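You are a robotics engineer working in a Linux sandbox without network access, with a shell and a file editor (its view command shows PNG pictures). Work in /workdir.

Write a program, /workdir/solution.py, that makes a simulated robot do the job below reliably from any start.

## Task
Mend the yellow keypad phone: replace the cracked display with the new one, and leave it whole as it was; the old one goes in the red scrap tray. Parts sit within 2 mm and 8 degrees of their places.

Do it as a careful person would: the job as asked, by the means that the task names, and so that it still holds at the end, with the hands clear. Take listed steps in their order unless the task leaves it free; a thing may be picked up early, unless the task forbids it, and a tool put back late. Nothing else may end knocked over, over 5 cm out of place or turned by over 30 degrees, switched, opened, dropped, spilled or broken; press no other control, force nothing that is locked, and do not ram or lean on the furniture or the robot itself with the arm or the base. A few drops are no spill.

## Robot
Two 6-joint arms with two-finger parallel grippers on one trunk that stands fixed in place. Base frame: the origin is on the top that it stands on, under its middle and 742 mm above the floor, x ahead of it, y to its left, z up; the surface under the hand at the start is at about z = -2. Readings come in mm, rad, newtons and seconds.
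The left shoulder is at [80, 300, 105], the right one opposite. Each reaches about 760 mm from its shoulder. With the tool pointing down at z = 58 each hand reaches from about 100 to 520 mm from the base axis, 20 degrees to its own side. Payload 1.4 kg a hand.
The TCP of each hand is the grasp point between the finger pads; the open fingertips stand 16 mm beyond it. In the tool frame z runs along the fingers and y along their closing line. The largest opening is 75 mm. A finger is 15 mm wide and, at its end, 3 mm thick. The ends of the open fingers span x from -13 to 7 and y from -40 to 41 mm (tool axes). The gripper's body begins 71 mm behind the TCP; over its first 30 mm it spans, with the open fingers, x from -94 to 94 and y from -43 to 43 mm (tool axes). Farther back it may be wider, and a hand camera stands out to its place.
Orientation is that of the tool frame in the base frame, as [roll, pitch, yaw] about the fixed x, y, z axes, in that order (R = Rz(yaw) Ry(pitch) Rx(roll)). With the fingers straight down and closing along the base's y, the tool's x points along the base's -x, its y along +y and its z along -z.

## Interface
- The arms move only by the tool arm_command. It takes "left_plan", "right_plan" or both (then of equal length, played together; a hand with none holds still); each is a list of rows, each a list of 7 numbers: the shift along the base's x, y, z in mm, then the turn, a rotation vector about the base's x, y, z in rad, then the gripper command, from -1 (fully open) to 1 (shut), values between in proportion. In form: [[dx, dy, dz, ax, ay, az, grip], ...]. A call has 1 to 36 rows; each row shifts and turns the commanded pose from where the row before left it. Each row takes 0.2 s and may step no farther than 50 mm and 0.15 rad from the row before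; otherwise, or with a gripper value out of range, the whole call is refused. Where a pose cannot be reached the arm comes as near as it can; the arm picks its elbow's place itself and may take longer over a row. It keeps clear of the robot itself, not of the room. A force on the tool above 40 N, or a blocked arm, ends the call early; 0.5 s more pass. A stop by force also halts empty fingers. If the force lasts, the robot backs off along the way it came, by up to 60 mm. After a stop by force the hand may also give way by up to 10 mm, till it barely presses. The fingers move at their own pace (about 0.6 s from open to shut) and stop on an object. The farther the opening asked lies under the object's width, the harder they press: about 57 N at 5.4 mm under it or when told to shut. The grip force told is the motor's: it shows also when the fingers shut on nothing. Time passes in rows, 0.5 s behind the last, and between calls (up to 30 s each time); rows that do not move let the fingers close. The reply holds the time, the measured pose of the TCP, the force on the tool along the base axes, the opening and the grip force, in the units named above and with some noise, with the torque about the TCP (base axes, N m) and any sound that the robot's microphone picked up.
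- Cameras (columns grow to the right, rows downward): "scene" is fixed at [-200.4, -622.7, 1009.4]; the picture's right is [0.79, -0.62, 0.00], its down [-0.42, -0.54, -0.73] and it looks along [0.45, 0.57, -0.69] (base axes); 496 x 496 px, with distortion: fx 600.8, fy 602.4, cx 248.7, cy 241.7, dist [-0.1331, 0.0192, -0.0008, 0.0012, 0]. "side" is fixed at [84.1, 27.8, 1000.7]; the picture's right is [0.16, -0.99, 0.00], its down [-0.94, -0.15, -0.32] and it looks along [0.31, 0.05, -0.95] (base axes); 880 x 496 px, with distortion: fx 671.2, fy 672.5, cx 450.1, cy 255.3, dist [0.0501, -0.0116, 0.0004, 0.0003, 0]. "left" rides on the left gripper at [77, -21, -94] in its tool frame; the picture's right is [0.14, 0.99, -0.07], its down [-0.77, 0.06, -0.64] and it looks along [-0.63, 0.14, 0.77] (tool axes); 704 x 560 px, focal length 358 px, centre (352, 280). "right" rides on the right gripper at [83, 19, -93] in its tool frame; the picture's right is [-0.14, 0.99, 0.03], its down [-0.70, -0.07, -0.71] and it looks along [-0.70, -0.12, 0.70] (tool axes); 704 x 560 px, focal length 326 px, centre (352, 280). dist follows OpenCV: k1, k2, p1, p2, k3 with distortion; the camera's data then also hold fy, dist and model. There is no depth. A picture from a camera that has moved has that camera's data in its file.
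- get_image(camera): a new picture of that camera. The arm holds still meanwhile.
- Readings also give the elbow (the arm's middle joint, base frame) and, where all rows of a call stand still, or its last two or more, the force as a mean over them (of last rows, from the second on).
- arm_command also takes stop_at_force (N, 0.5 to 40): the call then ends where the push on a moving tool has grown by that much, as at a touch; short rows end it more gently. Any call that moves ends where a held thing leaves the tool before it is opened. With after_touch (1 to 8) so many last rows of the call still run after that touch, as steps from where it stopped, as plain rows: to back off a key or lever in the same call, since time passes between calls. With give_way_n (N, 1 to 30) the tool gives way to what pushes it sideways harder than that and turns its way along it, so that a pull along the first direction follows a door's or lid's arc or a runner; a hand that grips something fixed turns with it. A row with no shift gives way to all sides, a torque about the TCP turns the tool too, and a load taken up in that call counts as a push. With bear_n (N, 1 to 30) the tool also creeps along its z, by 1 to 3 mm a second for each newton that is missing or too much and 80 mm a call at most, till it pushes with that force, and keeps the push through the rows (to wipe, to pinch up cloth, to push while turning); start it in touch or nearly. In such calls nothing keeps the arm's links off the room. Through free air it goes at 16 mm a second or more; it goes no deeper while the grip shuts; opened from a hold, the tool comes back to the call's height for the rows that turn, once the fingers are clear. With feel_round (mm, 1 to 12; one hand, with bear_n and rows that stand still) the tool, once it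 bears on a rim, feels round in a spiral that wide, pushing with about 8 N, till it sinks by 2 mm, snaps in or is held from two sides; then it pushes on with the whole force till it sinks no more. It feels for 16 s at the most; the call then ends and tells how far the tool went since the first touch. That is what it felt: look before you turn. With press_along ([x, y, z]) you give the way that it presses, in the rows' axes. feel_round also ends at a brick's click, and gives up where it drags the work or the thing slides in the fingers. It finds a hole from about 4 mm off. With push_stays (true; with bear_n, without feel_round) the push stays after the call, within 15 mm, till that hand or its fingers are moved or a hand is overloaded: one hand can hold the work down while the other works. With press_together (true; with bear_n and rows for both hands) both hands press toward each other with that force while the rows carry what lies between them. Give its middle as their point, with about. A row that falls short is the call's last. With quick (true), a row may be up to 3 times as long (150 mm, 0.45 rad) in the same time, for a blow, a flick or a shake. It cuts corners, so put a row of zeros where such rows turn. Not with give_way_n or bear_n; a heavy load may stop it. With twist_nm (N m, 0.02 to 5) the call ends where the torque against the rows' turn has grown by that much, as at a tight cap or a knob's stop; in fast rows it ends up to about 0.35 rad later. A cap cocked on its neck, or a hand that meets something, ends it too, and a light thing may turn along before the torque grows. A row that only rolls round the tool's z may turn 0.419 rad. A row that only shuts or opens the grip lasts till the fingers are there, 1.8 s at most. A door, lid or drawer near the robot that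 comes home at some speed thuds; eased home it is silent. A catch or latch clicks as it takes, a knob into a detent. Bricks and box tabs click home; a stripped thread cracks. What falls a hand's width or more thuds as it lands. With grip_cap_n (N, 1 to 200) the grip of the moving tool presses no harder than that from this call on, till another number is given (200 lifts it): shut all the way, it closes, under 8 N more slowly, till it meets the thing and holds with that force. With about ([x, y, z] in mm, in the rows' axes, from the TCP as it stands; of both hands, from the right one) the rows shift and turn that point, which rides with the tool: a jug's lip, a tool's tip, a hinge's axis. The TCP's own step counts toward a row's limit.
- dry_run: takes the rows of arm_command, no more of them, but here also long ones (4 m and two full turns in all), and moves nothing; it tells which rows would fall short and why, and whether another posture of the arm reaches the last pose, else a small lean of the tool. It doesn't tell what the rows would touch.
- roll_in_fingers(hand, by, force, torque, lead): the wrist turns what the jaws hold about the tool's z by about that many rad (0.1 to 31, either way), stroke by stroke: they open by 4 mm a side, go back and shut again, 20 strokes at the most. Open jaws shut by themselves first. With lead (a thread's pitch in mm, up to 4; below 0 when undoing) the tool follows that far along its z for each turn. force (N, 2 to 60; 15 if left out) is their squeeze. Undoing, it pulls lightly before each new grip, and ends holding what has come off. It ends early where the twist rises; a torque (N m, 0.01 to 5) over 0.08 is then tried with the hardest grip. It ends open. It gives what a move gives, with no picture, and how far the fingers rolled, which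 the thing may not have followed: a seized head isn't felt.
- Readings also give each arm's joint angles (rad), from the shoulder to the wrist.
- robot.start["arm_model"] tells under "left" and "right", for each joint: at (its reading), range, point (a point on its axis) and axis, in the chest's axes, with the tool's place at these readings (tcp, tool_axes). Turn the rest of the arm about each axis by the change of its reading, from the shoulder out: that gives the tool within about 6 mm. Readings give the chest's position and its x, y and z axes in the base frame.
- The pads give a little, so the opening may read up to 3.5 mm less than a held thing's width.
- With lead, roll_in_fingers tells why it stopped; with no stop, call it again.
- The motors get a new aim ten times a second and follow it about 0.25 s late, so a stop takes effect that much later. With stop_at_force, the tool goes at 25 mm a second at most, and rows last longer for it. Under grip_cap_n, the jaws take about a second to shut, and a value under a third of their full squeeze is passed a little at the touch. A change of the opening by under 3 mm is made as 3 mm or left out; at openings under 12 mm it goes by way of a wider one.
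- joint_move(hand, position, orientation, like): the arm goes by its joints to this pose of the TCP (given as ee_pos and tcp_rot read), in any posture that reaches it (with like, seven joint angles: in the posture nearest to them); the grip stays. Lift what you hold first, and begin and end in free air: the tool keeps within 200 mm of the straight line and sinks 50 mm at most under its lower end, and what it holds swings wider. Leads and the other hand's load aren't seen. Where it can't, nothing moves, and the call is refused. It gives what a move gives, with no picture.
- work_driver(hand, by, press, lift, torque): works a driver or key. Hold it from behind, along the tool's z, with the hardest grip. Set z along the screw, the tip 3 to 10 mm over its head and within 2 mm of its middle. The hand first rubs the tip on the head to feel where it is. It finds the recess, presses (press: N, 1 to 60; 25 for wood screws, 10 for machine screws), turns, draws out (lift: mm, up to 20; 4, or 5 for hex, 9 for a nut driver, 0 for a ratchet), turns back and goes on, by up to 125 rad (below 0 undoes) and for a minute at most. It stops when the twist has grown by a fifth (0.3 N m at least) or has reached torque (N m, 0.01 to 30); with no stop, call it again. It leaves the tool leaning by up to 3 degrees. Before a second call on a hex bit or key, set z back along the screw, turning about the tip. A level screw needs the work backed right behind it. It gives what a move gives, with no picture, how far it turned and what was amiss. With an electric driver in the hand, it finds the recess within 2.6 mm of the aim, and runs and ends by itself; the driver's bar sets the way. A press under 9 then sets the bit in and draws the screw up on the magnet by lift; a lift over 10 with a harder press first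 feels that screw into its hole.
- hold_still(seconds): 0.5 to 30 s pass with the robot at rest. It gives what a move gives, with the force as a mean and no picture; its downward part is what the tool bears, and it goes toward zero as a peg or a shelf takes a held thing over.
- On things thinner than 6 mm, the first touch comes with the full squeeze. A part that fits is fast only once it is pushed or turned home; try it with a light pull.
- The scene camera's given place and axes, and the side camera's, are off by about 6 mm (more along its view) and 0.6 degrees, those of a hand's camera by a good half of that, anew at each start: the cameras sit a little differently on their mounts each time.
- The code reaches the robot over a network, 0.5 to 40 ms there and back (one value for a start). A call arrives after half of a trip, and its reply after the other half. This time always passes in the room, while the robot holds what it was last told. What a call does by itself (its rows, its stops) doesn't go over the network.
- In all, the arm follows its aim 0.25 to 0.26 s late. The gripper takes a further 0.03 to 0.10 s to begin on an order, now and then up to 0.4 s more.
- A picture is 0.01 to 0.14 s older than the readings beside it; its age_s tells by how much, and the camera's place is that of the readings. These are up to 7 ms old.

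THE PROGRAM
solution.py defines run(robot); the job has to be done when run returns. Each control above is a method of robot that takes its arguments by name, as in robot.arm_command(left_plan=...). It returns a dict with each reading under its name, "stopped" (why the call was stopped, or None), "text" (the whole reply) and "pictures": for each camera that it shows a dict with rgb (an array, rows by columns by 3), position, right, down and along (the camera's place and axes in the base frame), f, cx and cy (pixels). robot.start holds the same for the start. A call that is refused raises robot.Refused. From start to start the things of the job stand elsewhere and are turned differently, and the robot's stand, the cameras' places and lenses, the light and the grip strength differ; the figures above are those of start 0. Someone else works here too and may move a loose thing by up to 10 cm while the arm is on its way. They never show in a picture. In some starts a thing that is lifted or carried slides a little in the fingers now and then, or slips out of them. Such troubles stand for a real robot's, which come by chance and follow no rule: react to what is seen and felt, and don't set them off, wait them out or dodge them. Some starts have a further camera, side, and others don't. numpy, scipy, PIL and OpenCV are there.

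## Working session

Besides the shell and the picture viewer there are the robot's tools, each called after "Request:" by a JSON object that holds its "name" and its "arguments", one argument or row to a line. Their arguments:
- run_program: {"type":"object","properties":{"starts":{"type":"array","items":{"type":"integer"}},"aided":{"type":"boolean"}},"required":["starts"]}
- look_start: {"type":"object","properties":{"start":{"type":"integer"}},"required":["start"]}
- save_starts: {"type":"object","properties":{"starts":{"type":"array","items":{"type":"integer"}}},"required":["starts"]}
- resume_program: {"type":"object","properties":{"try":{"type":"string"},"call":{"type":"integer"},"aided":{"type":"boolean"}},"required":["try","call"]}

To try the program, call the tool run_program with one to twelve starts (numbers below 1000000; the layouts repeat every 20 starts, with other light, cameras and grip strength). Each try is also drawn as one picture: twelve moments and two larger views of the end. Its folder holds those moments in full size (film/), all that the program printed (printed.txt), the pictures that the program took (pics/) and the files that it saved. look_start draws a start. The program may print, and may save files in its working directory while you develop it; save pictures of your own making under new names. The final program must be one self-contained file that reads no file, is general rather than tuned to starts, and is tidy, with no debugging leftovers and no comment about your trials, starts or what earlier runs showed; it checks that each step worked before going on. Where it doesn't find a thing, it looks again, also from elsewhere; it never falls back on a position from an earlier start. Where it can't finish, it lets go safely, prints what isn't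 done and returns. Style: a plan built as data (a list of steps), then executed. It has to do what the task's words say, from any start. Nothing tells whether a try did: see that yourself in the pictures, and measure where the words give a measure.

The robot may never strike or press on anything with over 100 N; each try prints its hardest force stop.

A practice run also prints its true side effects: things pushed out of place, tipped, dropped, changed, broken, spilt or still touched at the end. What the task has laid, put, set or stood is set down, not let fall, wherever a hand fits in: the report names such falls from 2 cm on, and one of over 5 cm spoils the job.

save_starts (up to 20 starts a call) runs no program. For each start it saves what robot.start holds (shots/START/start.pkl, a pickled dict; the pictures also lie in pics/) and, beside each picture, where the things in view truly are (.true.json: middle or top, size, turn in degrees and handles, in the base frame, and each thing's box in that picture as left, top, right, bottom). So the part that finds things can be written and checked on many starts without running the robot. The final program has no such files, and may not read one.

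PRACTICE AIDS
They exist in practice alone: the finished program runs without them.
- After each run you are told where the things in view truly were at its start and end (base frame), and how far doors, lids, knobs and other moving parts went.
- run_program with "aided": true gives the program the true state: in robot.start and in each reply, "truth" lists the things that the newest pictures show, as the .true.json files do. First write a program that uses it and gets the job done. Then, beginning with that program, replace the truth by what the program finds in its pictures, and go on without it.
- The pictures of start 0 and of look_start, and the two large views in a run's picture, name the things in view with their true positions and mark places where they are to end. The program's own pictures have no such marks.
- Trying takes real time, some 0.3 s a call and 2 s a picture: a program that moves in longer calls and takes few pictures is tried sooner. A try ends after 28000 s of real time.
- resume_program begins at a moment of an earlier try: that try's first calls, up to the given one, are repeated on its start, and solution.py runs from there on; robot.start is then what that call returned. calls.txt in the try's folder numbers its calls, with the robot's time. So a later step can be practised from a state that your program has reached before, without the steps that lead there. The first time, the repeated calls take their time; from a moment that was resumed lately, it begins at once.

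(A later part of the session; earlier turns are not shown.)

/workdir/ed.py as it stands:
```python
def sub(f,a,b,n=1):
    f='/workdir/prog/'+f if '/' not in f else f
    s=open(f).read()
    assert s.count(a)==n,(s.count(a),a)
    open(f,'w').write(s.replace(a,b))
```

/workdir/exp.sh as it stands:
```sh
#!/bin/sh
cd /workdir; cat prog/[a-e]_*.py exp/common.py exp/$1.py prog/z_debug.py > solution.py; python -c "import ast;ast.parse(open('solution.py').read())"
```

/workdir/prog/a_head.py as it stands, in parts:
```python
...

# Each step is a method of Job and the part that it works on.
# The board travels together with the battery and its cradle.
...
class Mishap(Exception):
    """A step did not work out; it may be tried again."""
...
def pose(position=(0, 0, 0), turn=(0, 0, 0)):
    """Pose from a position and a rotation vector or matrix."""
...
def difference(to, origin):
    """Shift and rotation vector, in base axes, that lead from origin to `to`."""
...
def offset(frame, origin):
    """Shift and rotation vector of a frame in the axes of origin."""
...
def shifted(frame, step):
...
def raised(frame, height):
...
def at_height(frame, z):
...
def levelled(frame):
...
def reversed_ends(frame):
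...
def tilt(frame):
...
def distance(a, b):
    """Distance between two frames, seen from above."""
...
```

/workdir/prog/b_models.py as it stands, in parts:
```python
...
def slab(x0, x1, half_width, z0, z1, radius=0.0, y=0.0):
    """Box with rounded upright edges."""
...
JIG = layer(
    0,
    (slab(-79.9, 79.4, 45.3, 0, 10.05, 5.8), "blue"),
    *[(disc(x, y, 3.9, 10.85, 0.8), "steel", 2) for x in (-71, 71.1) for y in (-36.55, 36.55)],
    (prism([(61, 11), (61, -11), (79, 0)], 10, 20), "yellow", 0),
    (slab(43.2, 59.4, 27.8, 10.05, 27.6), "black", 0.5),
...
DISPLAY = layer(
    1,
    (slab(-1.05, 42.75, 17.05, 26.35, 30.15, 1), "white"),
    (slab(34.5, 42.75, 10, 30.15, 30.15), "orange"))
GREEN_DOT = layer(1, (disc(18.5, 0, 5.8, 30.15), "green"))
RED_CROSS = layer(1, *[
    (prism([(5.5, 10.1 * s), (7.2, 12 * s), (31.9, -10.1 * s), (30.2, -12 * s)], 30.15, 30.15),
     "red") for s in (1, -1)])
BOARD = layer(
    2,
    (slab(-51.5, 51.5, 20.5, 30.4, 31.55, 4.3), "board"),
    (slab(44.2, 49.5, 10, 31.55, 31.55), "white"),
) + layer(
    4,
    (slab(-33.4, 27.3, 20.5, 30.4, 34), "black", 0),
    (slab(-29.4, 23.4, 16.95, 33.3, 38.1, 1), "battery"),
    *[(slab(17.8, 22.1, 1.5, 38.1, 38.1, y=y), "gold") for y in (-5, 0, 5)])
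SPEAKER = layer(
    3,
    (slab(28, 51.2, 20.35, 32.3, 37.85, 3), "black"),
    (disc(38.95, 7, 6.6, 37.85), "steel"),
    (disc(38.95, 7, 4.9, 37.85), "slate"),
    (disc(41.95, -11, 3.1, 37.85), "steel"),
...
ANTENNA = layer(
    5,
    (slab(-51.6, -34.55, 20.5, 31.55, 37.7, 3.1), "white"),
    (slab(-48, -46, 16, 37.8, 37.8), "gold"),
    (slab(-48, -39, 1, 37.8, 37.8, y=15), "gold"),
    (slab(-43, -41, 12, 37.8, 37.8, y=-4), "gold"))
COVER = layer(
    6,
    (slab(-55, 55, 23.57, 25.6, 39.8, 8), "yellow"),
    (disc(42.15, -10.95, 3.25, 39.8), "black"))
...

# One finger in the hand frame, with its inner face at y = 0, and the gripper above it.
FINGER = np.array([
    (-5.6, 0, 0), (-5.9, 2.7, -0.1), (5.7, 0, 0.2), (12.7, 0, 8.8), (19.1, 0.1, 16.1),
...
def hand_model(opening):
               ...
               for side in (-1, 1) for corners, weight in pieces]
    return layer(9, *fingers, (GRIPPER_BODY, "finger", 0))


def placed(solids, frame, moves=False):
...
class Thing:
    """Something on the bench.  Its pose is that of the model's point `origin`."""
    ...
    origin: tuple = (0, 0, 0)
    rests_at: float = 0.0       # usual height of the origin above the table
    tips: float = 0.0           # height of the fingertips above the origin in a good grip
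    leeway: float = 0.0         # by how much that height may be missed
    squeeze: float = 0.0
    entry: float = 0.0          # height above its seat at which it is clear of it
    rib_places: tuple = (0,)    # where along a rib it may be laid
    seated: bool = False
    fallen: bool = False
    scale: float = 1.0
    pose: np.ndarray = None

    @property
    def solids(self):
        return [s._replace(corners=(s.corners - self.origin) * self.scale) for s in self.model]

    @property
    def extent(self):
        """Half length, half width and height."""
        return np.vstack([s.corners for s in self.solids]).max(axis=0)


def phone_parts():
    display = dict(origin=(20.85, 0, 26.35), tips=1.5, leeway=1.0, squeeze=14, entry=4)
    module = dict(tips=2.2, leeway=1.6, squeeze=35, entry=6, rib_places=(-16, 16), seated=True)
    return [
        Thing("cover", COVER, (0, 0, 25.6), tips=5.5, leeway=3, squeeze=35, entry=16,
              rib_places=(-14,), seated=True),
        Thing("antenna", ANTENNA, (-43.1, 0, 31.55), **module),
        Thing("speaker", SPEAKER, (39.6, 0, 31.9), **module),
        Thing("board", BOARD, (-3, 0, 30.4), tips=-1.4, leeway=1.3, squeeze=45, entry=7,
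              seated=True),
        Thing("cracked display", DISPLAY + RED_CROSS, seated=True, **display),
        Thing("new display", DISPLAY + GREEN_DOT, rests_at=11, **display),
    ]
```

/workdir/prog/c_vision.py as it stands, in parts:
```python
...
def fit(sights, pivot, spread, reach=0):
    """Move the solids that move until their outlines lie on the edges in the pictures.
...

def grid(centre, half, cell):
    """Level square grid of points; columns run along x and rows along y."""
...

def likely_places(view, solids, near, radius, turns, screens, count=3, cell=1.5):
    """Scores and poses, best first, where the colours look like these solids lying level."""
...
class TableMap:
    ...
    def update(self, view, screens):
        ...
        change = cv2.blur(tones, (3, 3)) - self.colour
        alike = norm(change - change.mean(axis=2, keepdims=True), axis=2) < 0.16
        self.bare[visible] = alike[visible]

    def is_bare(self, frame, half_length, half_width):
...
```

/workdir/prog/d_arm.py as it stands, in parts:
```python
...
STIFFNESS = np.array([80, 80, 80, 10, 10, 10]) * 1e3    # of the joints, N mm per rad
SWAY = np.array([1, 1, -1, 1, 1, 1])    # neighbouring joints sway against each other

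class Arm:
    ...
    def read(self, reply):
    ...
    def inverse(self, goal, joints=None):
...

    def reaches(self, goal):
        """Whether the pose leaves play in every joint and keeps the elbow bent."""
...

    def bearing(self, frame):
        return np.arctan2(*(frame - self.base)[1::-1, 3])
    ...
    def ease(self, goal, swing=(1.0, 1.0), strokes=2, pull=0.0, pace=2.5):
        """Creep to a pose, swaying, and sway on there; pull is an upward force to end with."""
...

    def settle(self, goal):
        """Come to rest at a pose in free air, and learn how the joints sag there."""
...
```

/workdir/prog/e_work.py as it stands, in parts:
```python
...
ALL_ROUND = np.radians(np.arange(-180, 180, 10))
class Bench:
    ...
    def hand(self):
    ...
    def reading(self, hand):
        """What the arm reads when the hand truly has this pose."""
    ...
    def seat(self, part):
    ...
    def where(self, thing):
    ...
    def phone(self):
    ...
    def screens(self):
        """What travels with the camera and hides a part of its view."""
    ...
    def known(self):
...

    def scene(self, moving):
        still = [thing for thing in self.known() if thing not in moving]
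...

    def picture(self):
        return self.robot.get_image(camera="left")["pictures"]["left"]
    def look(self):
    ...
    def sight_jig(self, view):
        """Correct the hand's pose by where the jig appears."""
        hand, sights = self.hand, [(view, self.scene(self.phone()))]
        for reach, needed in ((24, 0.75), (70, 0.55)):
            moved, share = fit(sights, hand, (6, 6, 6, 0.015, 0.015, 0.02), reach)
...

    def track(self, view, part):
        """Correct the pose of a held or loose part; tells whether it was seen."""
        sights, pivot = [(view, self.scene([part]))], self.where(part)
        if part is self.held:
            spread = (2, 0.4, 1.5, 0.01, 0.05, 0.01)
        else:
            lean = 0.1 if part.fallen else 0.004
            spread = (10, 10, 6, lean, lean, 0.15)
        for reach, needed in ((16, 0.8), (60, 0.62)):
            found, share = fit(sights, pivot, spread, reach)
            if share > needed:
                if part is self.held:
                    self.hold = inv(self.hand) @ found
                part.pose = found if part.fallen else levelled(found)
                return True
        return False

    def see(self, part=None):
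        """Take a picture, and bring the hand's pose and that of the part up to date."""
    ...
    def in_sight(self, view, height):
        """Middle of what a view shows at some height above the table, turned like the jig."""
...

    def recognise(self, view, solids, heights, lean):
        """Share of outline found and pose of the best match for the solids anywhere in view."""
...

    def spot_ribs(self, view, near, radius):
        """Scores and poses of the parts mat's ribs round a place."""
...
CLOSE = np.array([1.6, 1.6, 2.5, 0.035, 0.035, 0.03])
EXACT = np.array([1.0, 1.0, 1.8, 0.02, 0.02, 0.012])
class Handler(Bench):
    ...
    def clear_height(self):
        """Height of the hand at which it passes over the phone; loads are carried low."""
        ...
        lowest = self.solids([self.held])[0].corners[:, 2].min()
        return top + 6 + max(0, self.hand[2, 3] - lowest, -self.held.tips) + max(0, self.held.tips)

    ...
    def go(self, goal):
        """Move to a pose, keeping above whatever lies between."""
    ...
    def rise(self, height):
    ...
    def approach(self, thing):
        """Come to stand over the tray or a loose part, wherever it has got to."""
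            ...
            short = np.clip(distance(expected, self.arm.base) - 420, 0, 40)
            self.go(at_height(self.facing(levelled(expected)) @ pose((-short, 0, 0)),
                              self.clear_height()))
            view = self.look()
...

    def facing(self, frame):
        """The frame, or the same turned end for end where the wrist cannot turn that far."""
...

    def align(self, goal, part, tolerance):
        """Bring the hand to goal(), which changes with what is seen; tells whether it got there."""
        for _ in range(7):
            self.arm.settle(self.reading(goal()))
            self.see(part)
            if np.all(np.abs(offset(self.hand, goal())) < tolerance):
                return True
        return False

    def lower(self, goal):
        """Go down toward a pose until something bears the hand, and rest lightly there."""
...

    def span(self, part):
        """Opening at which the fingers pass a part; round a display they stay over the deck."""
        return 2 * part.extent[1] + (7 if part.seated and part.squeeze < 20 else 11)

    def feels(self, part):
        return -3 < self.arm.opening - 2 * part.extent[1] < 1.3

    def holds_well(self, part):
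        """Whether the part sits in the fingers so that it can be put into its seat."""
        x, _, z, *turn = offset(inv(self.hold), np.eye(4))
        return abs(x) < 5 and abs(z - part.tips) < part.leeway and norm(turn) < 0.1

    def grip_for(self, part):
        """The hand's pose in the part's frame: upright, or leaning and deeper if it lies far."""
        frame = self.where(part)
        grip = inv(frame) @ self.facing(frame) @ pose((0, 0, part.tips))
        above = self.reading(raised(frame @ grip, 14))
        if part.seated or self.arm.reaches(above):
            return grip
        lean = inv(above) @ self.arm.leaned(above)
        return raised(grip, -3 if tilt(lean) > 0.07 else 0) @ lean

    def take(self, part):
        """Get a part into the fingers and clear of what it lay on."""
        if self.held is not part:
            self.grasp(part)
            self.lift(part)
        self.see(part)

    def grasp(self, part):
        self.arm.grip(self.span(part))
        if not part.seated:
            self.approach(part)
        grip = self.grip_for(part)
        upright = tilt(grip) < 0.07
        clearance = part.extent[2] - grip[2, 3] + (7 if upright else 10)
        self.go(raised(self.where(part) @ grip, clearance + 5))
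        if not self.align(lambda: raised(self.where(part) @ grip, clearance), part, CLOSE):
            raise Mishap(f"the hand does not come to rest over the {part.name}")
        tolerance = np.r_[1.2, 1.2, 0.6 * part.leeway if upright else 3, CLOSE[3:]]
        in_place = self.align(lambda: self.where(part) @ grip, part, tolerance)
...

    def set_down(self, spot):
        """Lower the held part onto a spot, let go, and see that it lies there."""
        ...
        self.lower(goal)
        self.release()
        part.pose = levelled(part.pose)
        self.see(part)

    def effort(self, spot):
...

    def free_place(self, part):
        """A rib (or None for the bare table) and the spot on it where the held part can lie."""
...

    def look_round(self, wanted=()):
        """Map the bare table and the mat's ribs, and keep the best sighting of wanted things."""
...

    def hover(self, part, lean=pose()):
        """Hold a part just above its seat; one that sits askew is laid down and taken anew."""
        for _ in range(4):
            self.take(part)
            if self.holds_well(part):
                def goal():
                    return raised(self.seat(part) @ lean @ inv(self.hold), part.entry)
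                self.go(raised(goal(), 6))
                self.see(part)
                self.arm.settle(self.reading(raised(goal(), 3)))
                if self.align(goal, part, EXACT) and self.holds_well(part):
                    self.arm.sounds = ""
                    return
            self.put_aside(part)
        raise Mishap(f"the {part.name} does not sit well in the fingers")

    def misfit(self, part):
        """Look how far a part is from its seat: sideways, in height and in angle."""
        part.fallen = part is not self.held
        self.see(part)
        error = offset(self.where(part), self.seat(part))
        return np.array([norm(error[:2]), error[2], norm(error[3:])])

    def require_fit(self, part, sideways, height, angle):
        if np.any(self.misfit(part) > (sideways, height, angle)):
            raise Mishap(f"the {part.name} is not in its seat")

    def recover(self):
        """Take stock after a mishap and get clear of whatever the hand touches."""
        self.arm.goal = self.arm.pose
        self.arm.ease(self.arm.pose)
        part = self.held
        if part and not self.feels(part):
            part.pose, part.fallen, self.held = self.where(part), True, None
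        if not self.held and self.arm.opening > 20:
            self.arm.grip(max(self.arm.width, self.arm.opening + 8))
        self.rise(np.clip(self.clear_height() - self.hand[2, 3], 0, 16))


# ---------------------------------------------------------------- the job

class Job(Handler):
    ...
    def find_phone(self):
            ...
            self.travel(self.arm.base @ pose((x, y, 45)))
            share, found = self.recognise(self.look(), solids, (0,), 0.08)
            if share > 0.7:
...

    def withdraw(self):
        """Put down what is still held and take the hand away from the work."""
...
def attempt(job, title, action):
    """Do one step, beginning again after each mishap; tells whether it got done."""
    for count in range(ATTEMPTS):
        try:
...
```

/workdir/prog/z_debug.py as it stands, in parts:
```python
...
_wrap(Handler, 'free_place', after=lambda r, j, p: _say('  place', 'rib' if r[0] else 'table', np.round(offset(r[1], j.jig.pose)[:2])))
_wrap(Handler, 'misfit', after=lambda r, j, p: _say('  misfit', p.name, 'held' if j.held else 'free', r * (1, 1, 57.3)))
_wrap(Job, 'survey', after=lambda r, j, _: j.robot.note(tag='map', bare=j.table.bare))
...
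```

View /workdir/tmp/m.png

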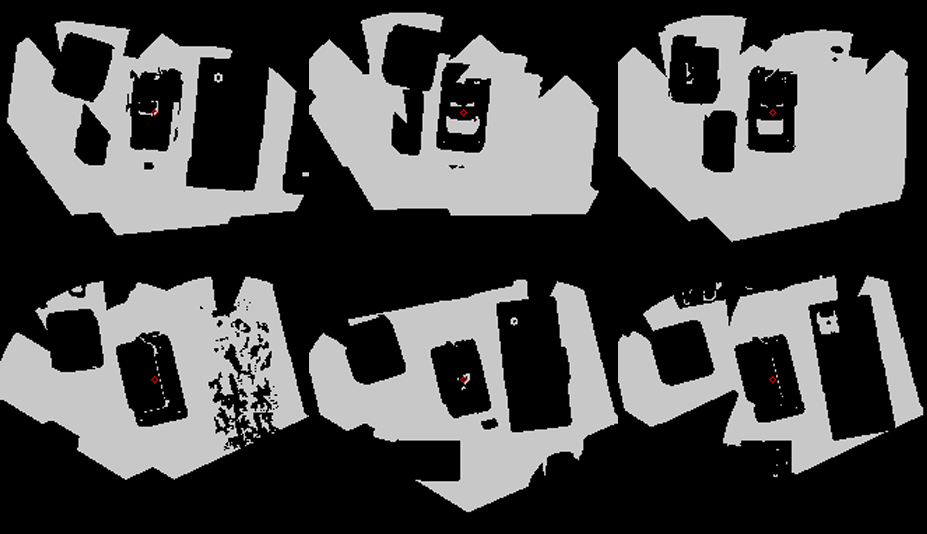

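```bash
cd /workdir && cp -r prog prog_v1 && python - <<'EOF'
from ed import sub
import re
def block(f,start,end,new):
    f='/workdir/prog/'+f; s=open(f).read(); i=s.index(start); j=s.index(end,i); open(f,'w').write(s[:i]+new+s[j:])
open('/workdir/ed.py','a').write('''
def block(f,start,end,new):
    f='/workdir/prog/'+f; s=open(f).read(); assert s.count(start)==1,start; i=s.index(start); j=s.index(end,i+1) if end else len(s); open(f,'w').write(s[:i]+new+s[j:])
''')
block('a_head.py','# Each step is','ATTEMPTS','''# Each step is a method of Job and what it works on.  The battery stays in its cradle.
PLAN = [
    ("calibrate", "camera"),
    ("measure", "phone"),
    ("survey", "bench"),
    ("park", "cover"),
    ("park", "antenna"),
    ("park", "speaker"),
    ("park", "cradle"),
    ("park", "board"),
    ("scrap", "cracked display"),
    ("lay_in", "new display"),
    ("mount", "board"),
    ("snap_on", "cradle"),
    ("snap_on", "speaker"),
    ("snap_on", "antenna"),
    ("snap_on", "cover"),
]
''')
block('b_models.py','BOARD = layer(','SPEAKER =','''BOARD = layer(
    2,
    (slab(-51.5, 51.5, 20.5, 30.4, 31.55, 4.3), "board"),
    (slab(44.2, 49.5, 10, 31.55, 31.55), "white"))
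CRADLE = layer(
    4,
    (slab(-33.3, 27.2, 20.5, 31.55, 32.7), "black", 0.5),
    *[(slab(x0, x1, 20.1, 32.7, 35.5), "black", 0) for x0, x1 in ((-32.5, -20), (13.5, 26.4))],
    (slab(-29.4, 23.4, 16.95, 33.3, 38.1, 1), "battery"),
    *[(slab(17.8, 22.1, 1.5, 38.1, 38.1, y=y), "gold") for y in (-5, 0, 5)])
''')
sub('b_models.py','layer(9, *fingers','layer(99, *fingers')
block('b_models.py','    rests_at: float','    @property\n    def extent','''    rests_at: float = 0.0       # usual height of the origin above the table
    handle: tuple = (0, 0, 0)   # where the fingertips go in a good grip
    leeway: float = 0.0         # by how much that height may be missed
    squeeze: float = 0.0
    snaps: bool = False         # whether a catch holds it in its seat
    entry: float = 0.0          # height above its seat at which it is clear of it
    rib_places: tuple = (0,)    # where along a rib it may be laid
    seated: bool = False
    fallen: bool = False
    scale: float = 1.0
    pose: np.ndarray = None

    @property
    def solids(self):
        """The model about its origin; a loose part hides all that are seated."""
        return [s._replace(corners=(s.corners - self.origin) * self.scale,
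                           layer=s.layer * (1 if self.seated else 7)) for s in self.model]

    @property
    def grip(self):
        return pose(np.multiply(self.handle, self.scale))

''')
s=open('/workdir/prog/b_models.py').read(); i=s.index('def phone_parts')
open('/workdir/prog/b_models.py','w').write(s[:i]+'''def phone_parts():
    display = dict(origin=(20.85, 0, 26.35), handle=(0, 0, 1.7), leeway=0.8, squeeze=18, entry=4)
    caught = dict(squeeze=45, snaps=True, seated=True)
    module = dict(handle=(0, 0, 2.4), leeway=2, entry=6, rib_places=(-16, 16), **caught)
    return [
        Thing("cover", COVER, (0, 0, 25.6), handle=(0, 0, 5.5), leeway=3, entry=16,
              rib_places=(-14,), **caught),
        Thing("antenna", ANTENNA, (-43.1, 0, 31.55), **module),
        Thing("speaker", SPEAKER, (39.6, 0, 31.9), **module),
        Thing("cradle", CRADLE, (-3, 0, 31.55), handle=(21.5, 0, 1.5), leeway=1.2, entry=6,
              **caught),
        Thing("board", BOARD, (0, 0, 30.4), handle=(-2, 0, -1.6), leeway=1.2, squeeze=22, entry=7,
              seated=True),
        Thing("cracked display", DISPLAY + RED_CROSS, seated=True, **display),
        Thing("new display", DISPLAY + GREEN_DOT, rests_at=11, **display),
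    ]


''')
sub('c_vision.py','''        alike = norm(change - change.mean(axis=2, keepdims=True), axis=2) < 0.16
''','''        hue_change = change - change.mean(axis=2, keepdims=True)
        alike = (norm(hue_change, axis=2) < 0.16) & (norm(change, axis=2) < 0.6)
''')
block('d_arm.py','    def reaches(','    def bearing','''    def reaches(self, goal, bend=LEAST_BEND):
        """Whether the pose leaves play in every joint and keeps the elbow bent."""
        try:
            joints = self.inverse(goal)
        except Mishap:
            return False
        return joints[2] > bend and np.all(np.abs(joints - self.limits.mean(axis=0))
                                           < np.ptp(self.limits, axis=0) / 2 - 0.06)

    def leaned(self, goal, bend=LEAST_BEND):
        """The pose with the fingers pointed outward by as little as it takes to reach it."""
        for share in np.linspace(0, 1, 21):
            frame = goal @ pose(turn=(0, -0.6 * share, 0))
            if self.reaches(frame, bend + (LEAST_BEND - bend) * share ** 2):
                return frame
        raise Mishap("a place is out of reach")

''')
sub('d_arm.py','''SWAY = np''','''LEAST_BEND, STEADY_BEND = 0.5, 0.85     # of the elbow; a straighter one is not exact
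SWAY = np''')
s=open('/workdir/prog/d_arm.py').read(); i=s.index('    def settle')
open('/workdir/prog/d_arm.py','w').write(s[:i]+'''    def settle(self, goal, tolerance=1.5):
        """Come to rest at a pose in free air, and learn how the joints sag there."""
        for gain in (0.6, 0.4, *[0.25] * 6):
            self.ease(goal, swing=(1.15, 0.8), strokes=6)
            miss = self.inverse(goal) - self.inverse(self.pose)
            self.sag = np.clip(self.sag + gain * miss, -0.03, 0.03)
            if np.all(np.abs(offset(self.pose, goal)[:3]) < tolerance):
                return


''')
E='e_work.py'
block(E,'    def scene(','    def picture','''    def backdrop(self, *without):
        """Everything that may be in a picture, but for some things."""
        others = [thing for thing in self.known() if thing not in without]
        return self.solids(others) + placed(hand_model(self.arm.opening), self.hand)

''')
sub(E,'''        hand, sights = self.hand, [(view, self.scene(self.phone()))]
''','''        hand, phone = self.hand, self.phone()
        sights = [(view, self.backdrop(*phone) + self.solids(phone, moves=True))]
''')
block(E,'    def track(','    def see(','''    def track(self, view, part):
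        """Correct the pose of a held or loose part; tells whether it was seen."""
        backdrop, guess = self.backdrop(part), self.where(part)
        for reach, needed in ((16, 0.8), (60, 0.62)):
            if part is self.held:
                found, share = fit([(view, backdrop + placed(part.solids, guess, moves=True))],
                                   guess, (2, 0.4, 1.5, 0.01, 0.05, 0.01), reach)
            else:
                found, share = fit_lying(view, part.solids, backdrop, guess, reach)
            if share > needed:
                if part is self.held:
                    self.hold = inv(self.hand) @ found
                part.pose = found
                return True
        return False

''')
sub('c_vision.py','''def grid(centre''','''def fit_lying(view, solids, backdrop, guess, reach):
    """Like fit, for a thing that is taken to lie level unless a tilt suits clearly better."""
    def fit_from(pivot, lean):
        scene = backdrop + placed(solids, pivot, moves=True)
        return fit([(view, scene)], pivot, (12, 12, 8, lean, lean, 0.15), reach)

    level, share = fit_from(levelled(guess), 0.004)
    if share < 0.93:
        tilted, tilted_share = fit_from(guess, 0.15)
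        if tilted_share > share + 0.07:
            return tilted, tilted_share
    return levelled(level), share


def grid(centre''')
block(E,'    def recognise(','    def spot_ribs','''    def recognise(self, view, solids, backdrop, heights):
        """Pose and share of outline found of the best match for the solids anywhere in view."""
        results = [(None, 0.0)]
        for height in heights:
            near = self.in_sight(view, height)
            for score, guess in likely_places(view, solids, near, 170, ALL_ROUND, self.screens()):
                for guess in (guess, reversed_ends(guess)) if score > 0.3 else ():
                    found, share = fit_lying(view, solids, backdrop, guess, 40)
                    if tilt(found) < 0.7 and abs(found[2, 3] - near[2, 3]) < 40:
                        results.append((found, share))
        return max(results, key=lambda result: result[1])

    def spot(self, view, thing):
        """Search a whole picture for the tray or a loose part; gives a score if it is found."""
        if thing is self.tray:
            turns = np.radians(np.arange(-45, 45, 9))
            places = likely_places(view, thing.solids, self.in_sight(view, thing.rests_at), 170,
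                                   turns, self.screens() + self.solids(self.phone()), 1, cell=4)
            score, found = places[0] if places else (0.0, None)
        else:
            found, score = self.recognise(view, thing.solids, self.backdrop(thing),
                                          (2, 14, 30) if thing.fallen else (6,))
        if score < (0.55 if thing is self.tray else 0.68):
            return 0.0
        thing.pose = found
        return score

''')
sub(E,'share, found = self.recognise(self.look(), solids, (0,), 0.08)','found, share = self.recognise(self.look(), solids, self.screens(), (0,))')
sub(E,'''        return top + 6 + max(0, self.hand[2, 3] - lowest, -self.held.tips) + max(0, self.held.tips)''','''        return top + 7 + max(0, self.hand[2, 3] - lowest)''')
sub(E,'''            self.go(at_height(self.facing(levelled(expected)) @ pose((-short, 0, 0)),
                              self.clear_height()))''','''            self.go(at_height(levelled(expected) @ pose((-short, 0, 0)), self.clear_height()))''')
block(E,'    def facing(','    def lower(','''    def align(self, goal, part, tolerance):
        """Bring the hand to goal(), which changes with what is seen; tells whether it got there."""
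        for _ in range(6):
            self.arm.settle(self.reading(goal()), 0.8 * tolerance[:3])
            self.see(part)
            if np.all(np.abs(offset(self.hand, goal())) < tolerance):
                return True
        return False

''')
block(E,'    def span(','    def set_down','''    def span(self, part):
        """Opening at which the fingers pass a part; round a display they stay over the deck."""
        in_phone = distance(self.where(part), self.seat(part)) < 10
        return 2 * part.extent[1] + (6 if in_phone and "display" in part.name else 12)

    def feels(self, part):
        return -3 < self.arm.opening - 2 * part.extent[1] < 1.3

    def holds_well(self, part):
        """Whether the part sits in the fingers so that it can be put into its seat."""
        x, _, z, *turn = offset(inv(self.hold), part.grip)
        return abs(x) < 5 and abs(z) < part.leeway and norm(turn) < 0.15

    def grip_for(self, part):
        """The hand's pose in the part's frame, and whether it can be taken up exactly.

        Where it cannot, or need not be, the fingers simply go as deep as they get.
        """
        def leaned(grip, frame, bend):
            above = self.reading(raised(frame @ grip, 14))
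            return grip @ inv(above) @ self.arm.leaned(above, bend)

        fine = leaned(part.grip, self.seat(part), LEAST_BEND)
        far = distance(self.where(part), self.seat(part)) > 30
        grip = leaned(fine, self.where(part), STEADY_BEND if far else LEAST_BEND)
        if tilt(grip) > tilt(fine) + 0.07:
            return at_height(grip, -2.5), False
        if part.name == "cracked display" or (
                part.fallen and (part.handle[2] < 0 or tilt(part.pose) > 0.1)):
            return at_height(grip, -1.6), False
        return grip, True

    def take(self, part):
        """Get a part into the fingers and clear of what it lay on."""
        if self.held is not part:
            self.grasp(part)
            self.lift(part)
        self.see(part)

    def grasp(self, part):
        self.arm.grip(self.span(part))
        if not part.seated:
            self.approach(part)
        grip, exact = self.grip_for(part)
        clearance = part.extent[2] - grip[2, 3] + (7 if exact else 9)
        self.go(raised(self.where(part) @ grip, clearance + 5))
        if not self.align(lambda: self.where(part) @ raised(grip, clearance), part, CLOSE):
            raise Mishap(f"the hand does not come to rest over the {part.name}")
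        tolerance = np.r_[1.5, 1.5, 0.55 * part.leeway, CLOSE[3:]]
        if not exact:
            self.arm.ease(self.reading(self.where(part) @ grip), swing=(1.1, 0.9), strokes=4)
        elif not self.align(lambda: self.where(part) @ grip, part, tolerance):
            raise Mishap(f"the fingers do not come to rest beside the {part.name}")
        self.arm.grip(0, part.squeeze)
        if not self.feels(part):
            raise Mishap(f"the fingers missed the {part.name}")
        self.see(part)
        self.hold, self.held = inv(self.hand) @ self.where(part), part
        part.seated = part.fallen = False

    def unsnap(self, part):
        """Pull straight up, a newton harder each time, so that only the weakest catch opens."""
        start, self.arm.sounds = self.arm.pose, ""
        for force in range(1, 31):
            self.arm.ease(start, pull=force)
            if "pop" in self.arm.sounds or self.arm.pose[2, 3] > start[2, 3] + 5:
                return
        raise Mishap(f"the {part.name} does not come off")

    def lift(self, part):
        start = self.arm.pose
        if part.snaps and distance(self.where(part), self.seat(part)) < 5:
            self.unsnap(part)
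        self.arm.goal = at_height(start, self.arm.pose[2, 3])
        self.arm.ease(self.arm.leaned(raised(start, part.entry + 5)), pace=3)
        if not self.feels(part):
            raise Mishap(f"the {part.name} slipped")

    def release(self):
        part = self.held
        part.pose, self.held = self.where(part), None
        self.arm.grip(self.span(part))
        self.rise(part.extent[2] - offset(self.hand, part.pose)[2] + 7)

''')
sub(E,'''        part.pose = levelled(part.pose)
        self.see(part)
''','''        self.see(part)
''')
block(E,'    def free_place(','    def look_round','''    def is_free(self, part, rib, spot):
        """Whether the part and the fingers fit on a spot, on a rib or else on the bare table."""
        taken = [(other.pose, other.extent) for other in self.known()
                 if other is not part and not other.seated]
        taken.append((self.board_rib().pose, self.parts["board"].extent))
        if not rib:
            taken += [(other.pose, MAT_ROUND_RIB) for other in self.ribs]
        room = part.extent[:2] + ((7, 12) if rib else (14, 22))
        return (all(np.any(np.abs(offset(spot, frame)[:2]) > room + extent[:2])
                    for frame, extent in taken)
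                and (bool(rib) or self.table.is_bare(spot, *room)))

    def free_place(self, part):
        """A rib (or None for the bare table) and the spot on it where the held part can lie."""
        if part.name == "board":
            return self.board_rib(), self.board_rib().pose
        places = [(rib, rib.pose @ pose((x, 0, 0))) for rib in self.ribs for x in part.rib_places]
        places += [(None, self.jig.pose @ pose((x, y, 0)))
                   for x in range(-210, 31, 10) for y in range(-130, 191, 10)]
        places.sort(key=lambda place: self.effort(place[1]) + (90 if place[0] else 0))
        for rib, spot in places:
            if self.is_free(part, rib, spot) and self.usable(spot @ inv(self.hold)):
                return rib, spot
        raise Mishap(f"there is no room for the {part.name}")

    def put_aside(self, part):
        """Lay the held part on a free place, after a look that the place is still there."""
        for _ in range(5):
            rib, spot = self.free_place(part)
            beside = spot @ pose((-15, 50 if rib else 0, 0)) @ inv(self.hold)
            self.go(at_height(beside, self.clear_height()))
            view = self.look()
            self.track(view, part)
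            if rib:
                found = self.spot_ribs(view, rib.pose, 25)
                if found:
                    spot, rib.pose = found[0][1] @ inv(rib.pose) @ spot, found[0][1]
                    return self.set_down(spot)
                self.look_round()
            else:
                self.table.update(view, self.screens())
                if self.is_free(part, None, spot):
                    return self.set_down(spot)
        raise Mishap(f"no place stays free for the {part.name}")

''')
sub('b_models.py','''
# One finger in''','''MAT_ROUND_RIB = np.array([250, 36])     # how far the mat may extend along and across a rib

# One finger in''')
block(E,'    def hover(','    def recover(','''    def hover(self, part, lean=pose()):
        """Hold a part just above its seat; one that sits askew is laid down and taken anew."""
        def goal():
            return raised(self.seat(part) @ lean @ inv(self.hold), part.entry)

        for _ in range(4):
            self.take(part)
            if self.holds_well(part):
                self.go(raised(goal(), 6))
                self.see(part)
                if not self.align(goal, part, EXACT):
                    raise Mishap(f"the {part.name} does not come to rest over its seat")
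                if self.holds_well(part, slack=1.3):
                    self.arm.sounds = ""
                    return
            self.put_aside(part)
        raise Mishap(f"the {part.name} does not sit well in the fingers")

    def coax(self, part, tolerance):
        """Slide the held part, which rests on the phone, until it is seen right over its seat."""
        for _ in range(5):
            self.see(part)
            miss = difference(self.seat(part), self.where(part))
            if norm(miss[:2]) < tolerance:
                return
            self.arm.ease(shifted(self.arm.goal, miss * (1, 1, 0, 0, 0, 1)), (1.1, 0.8), 4)

    def require_fit(self, part, sideways, height, angle):
        """Check that the part, as last seen, is no farther than this from its seat."""
        error = offset(self.where(part), self.seat(part))
        if norm(error[:2]) > sideways or error[2] > height or norm(error[3:]) > angle:
            raise Mishap(f"the {part.name} is not in its seat")

    def leave_seated(self, part, *limits):
        self.release()
        self.see(part)
        self.require_fit(part, *limits)
        part.seated = True

''')
sub(E,'def holds_well(self, part):','def holds_well(self, part, slack=1.0):')
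sub(E,'return abs(x) < 5 and abs(z) < part.leeway and norm(turn) < 0.15','return max(abs(x) / 5, abs(z) / part.leeway, norm(turn) / 0.15) < slack')
block(E,'''        self.release()
        self.require_fit(part, 0.9, 0.7, 0.022)''','    def withdraw','''        self.coax(part, 0.55)
        self.leave_seated(part, 1.0, 0.8, 0.04)

    def mount(self, part):
        """Lower the board onto the pins of its posts."""
        self.hover(part)
        self.lower(self.seat(part) @ inv(self.hold))
        self.coax(part, 0.55)
        self.leave_seated(part, 1.0, 1.0, 0.04)

    def snap_on(self, part):
        self.hover(part)
        self.lower(self.seat(part) @ inv(self.hold))
        self.coax(part, 1.0)
        self.require_fit(part, 1.5, 2.7, 0.1)
        snapped = self.press()
        self.leave_seated(part, 1.5, 1.5 if snapped else 0.4, 0.08)

''')
sub('z_debug.py','''_wrap(Handler, 'misfit', after=lambda r, j, p: _say('  misfit', p.name, 'held' if j.held else 'free', r * (1, 1, 57.3)))''','''_wrap(Handler, 'require_fit', before=lambda j, p, *a: _say('  misfit', p.name, 'held' if j.held else 'free', _deg(offset(j.where(p), j.seat(p)))))
_wrap(Handler, 'unsnap', before=lambda j, p: _S.update(n0=j.robot.n), after=lambda r, j, p: _say('  unsnap', p.name, j.robot.n - _S['n0'], j.robot.log[-2][2].get('left_contact_force')))''')
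EOF
cat > exp/e3.py <<'EOF'
def run(robot):
    j = Job(robot); a = j.arm
    for verb, name in PLAN[:8]:
        if not attempt(j, verb + name, lambda: getattr(j, verb)(j.parts.get(name))): return
    # the jig's catch
    k = j.jig.scale; g = lambda z: j.jig.pose @ pose((0, 0, z * k))
    a.grip(62); j.go(g(48)); j.align(lambda: g(40), None, CLOSE); j.align(lambda: g(21.5), None, CLOSE); a.grip(0, 50); rest = a.pose; f = None
    for i in range(1, 31):
        f0, f = f, wrench(j, rest, (0, 0, i, 0, 0, 0))
        if 'pop' in a.sounds or a.pose[2, 3] > rest[2, 3] + 5: break
    _say('  unsnap JIG', i, f0, a.opening, a.sounds)
    a.goal = a.pose; a.settle(raised(rest, 6)); j.lower(shifted(rest, j.error(rest))); a.sounds = ''; j.press(); a.grip(62); j.rise(25)
    # the board off the bare table
    b = j.parts['board']
    def to_table():
        j.take(b); b.name = 'plate'; b.rib_places = ()
        try: j.put_aside(b)
        finally: b.name = 'board'
    if attempt(j, 'table', to_table):
        b.fallen = True
        print('pinch', attempt(j, 'pinch', lambda: j.park(b)))
EOF
./exp.sh e3; python -m pyflakes solution.py 2>/dev/null | head
```

```text
(no output)
```

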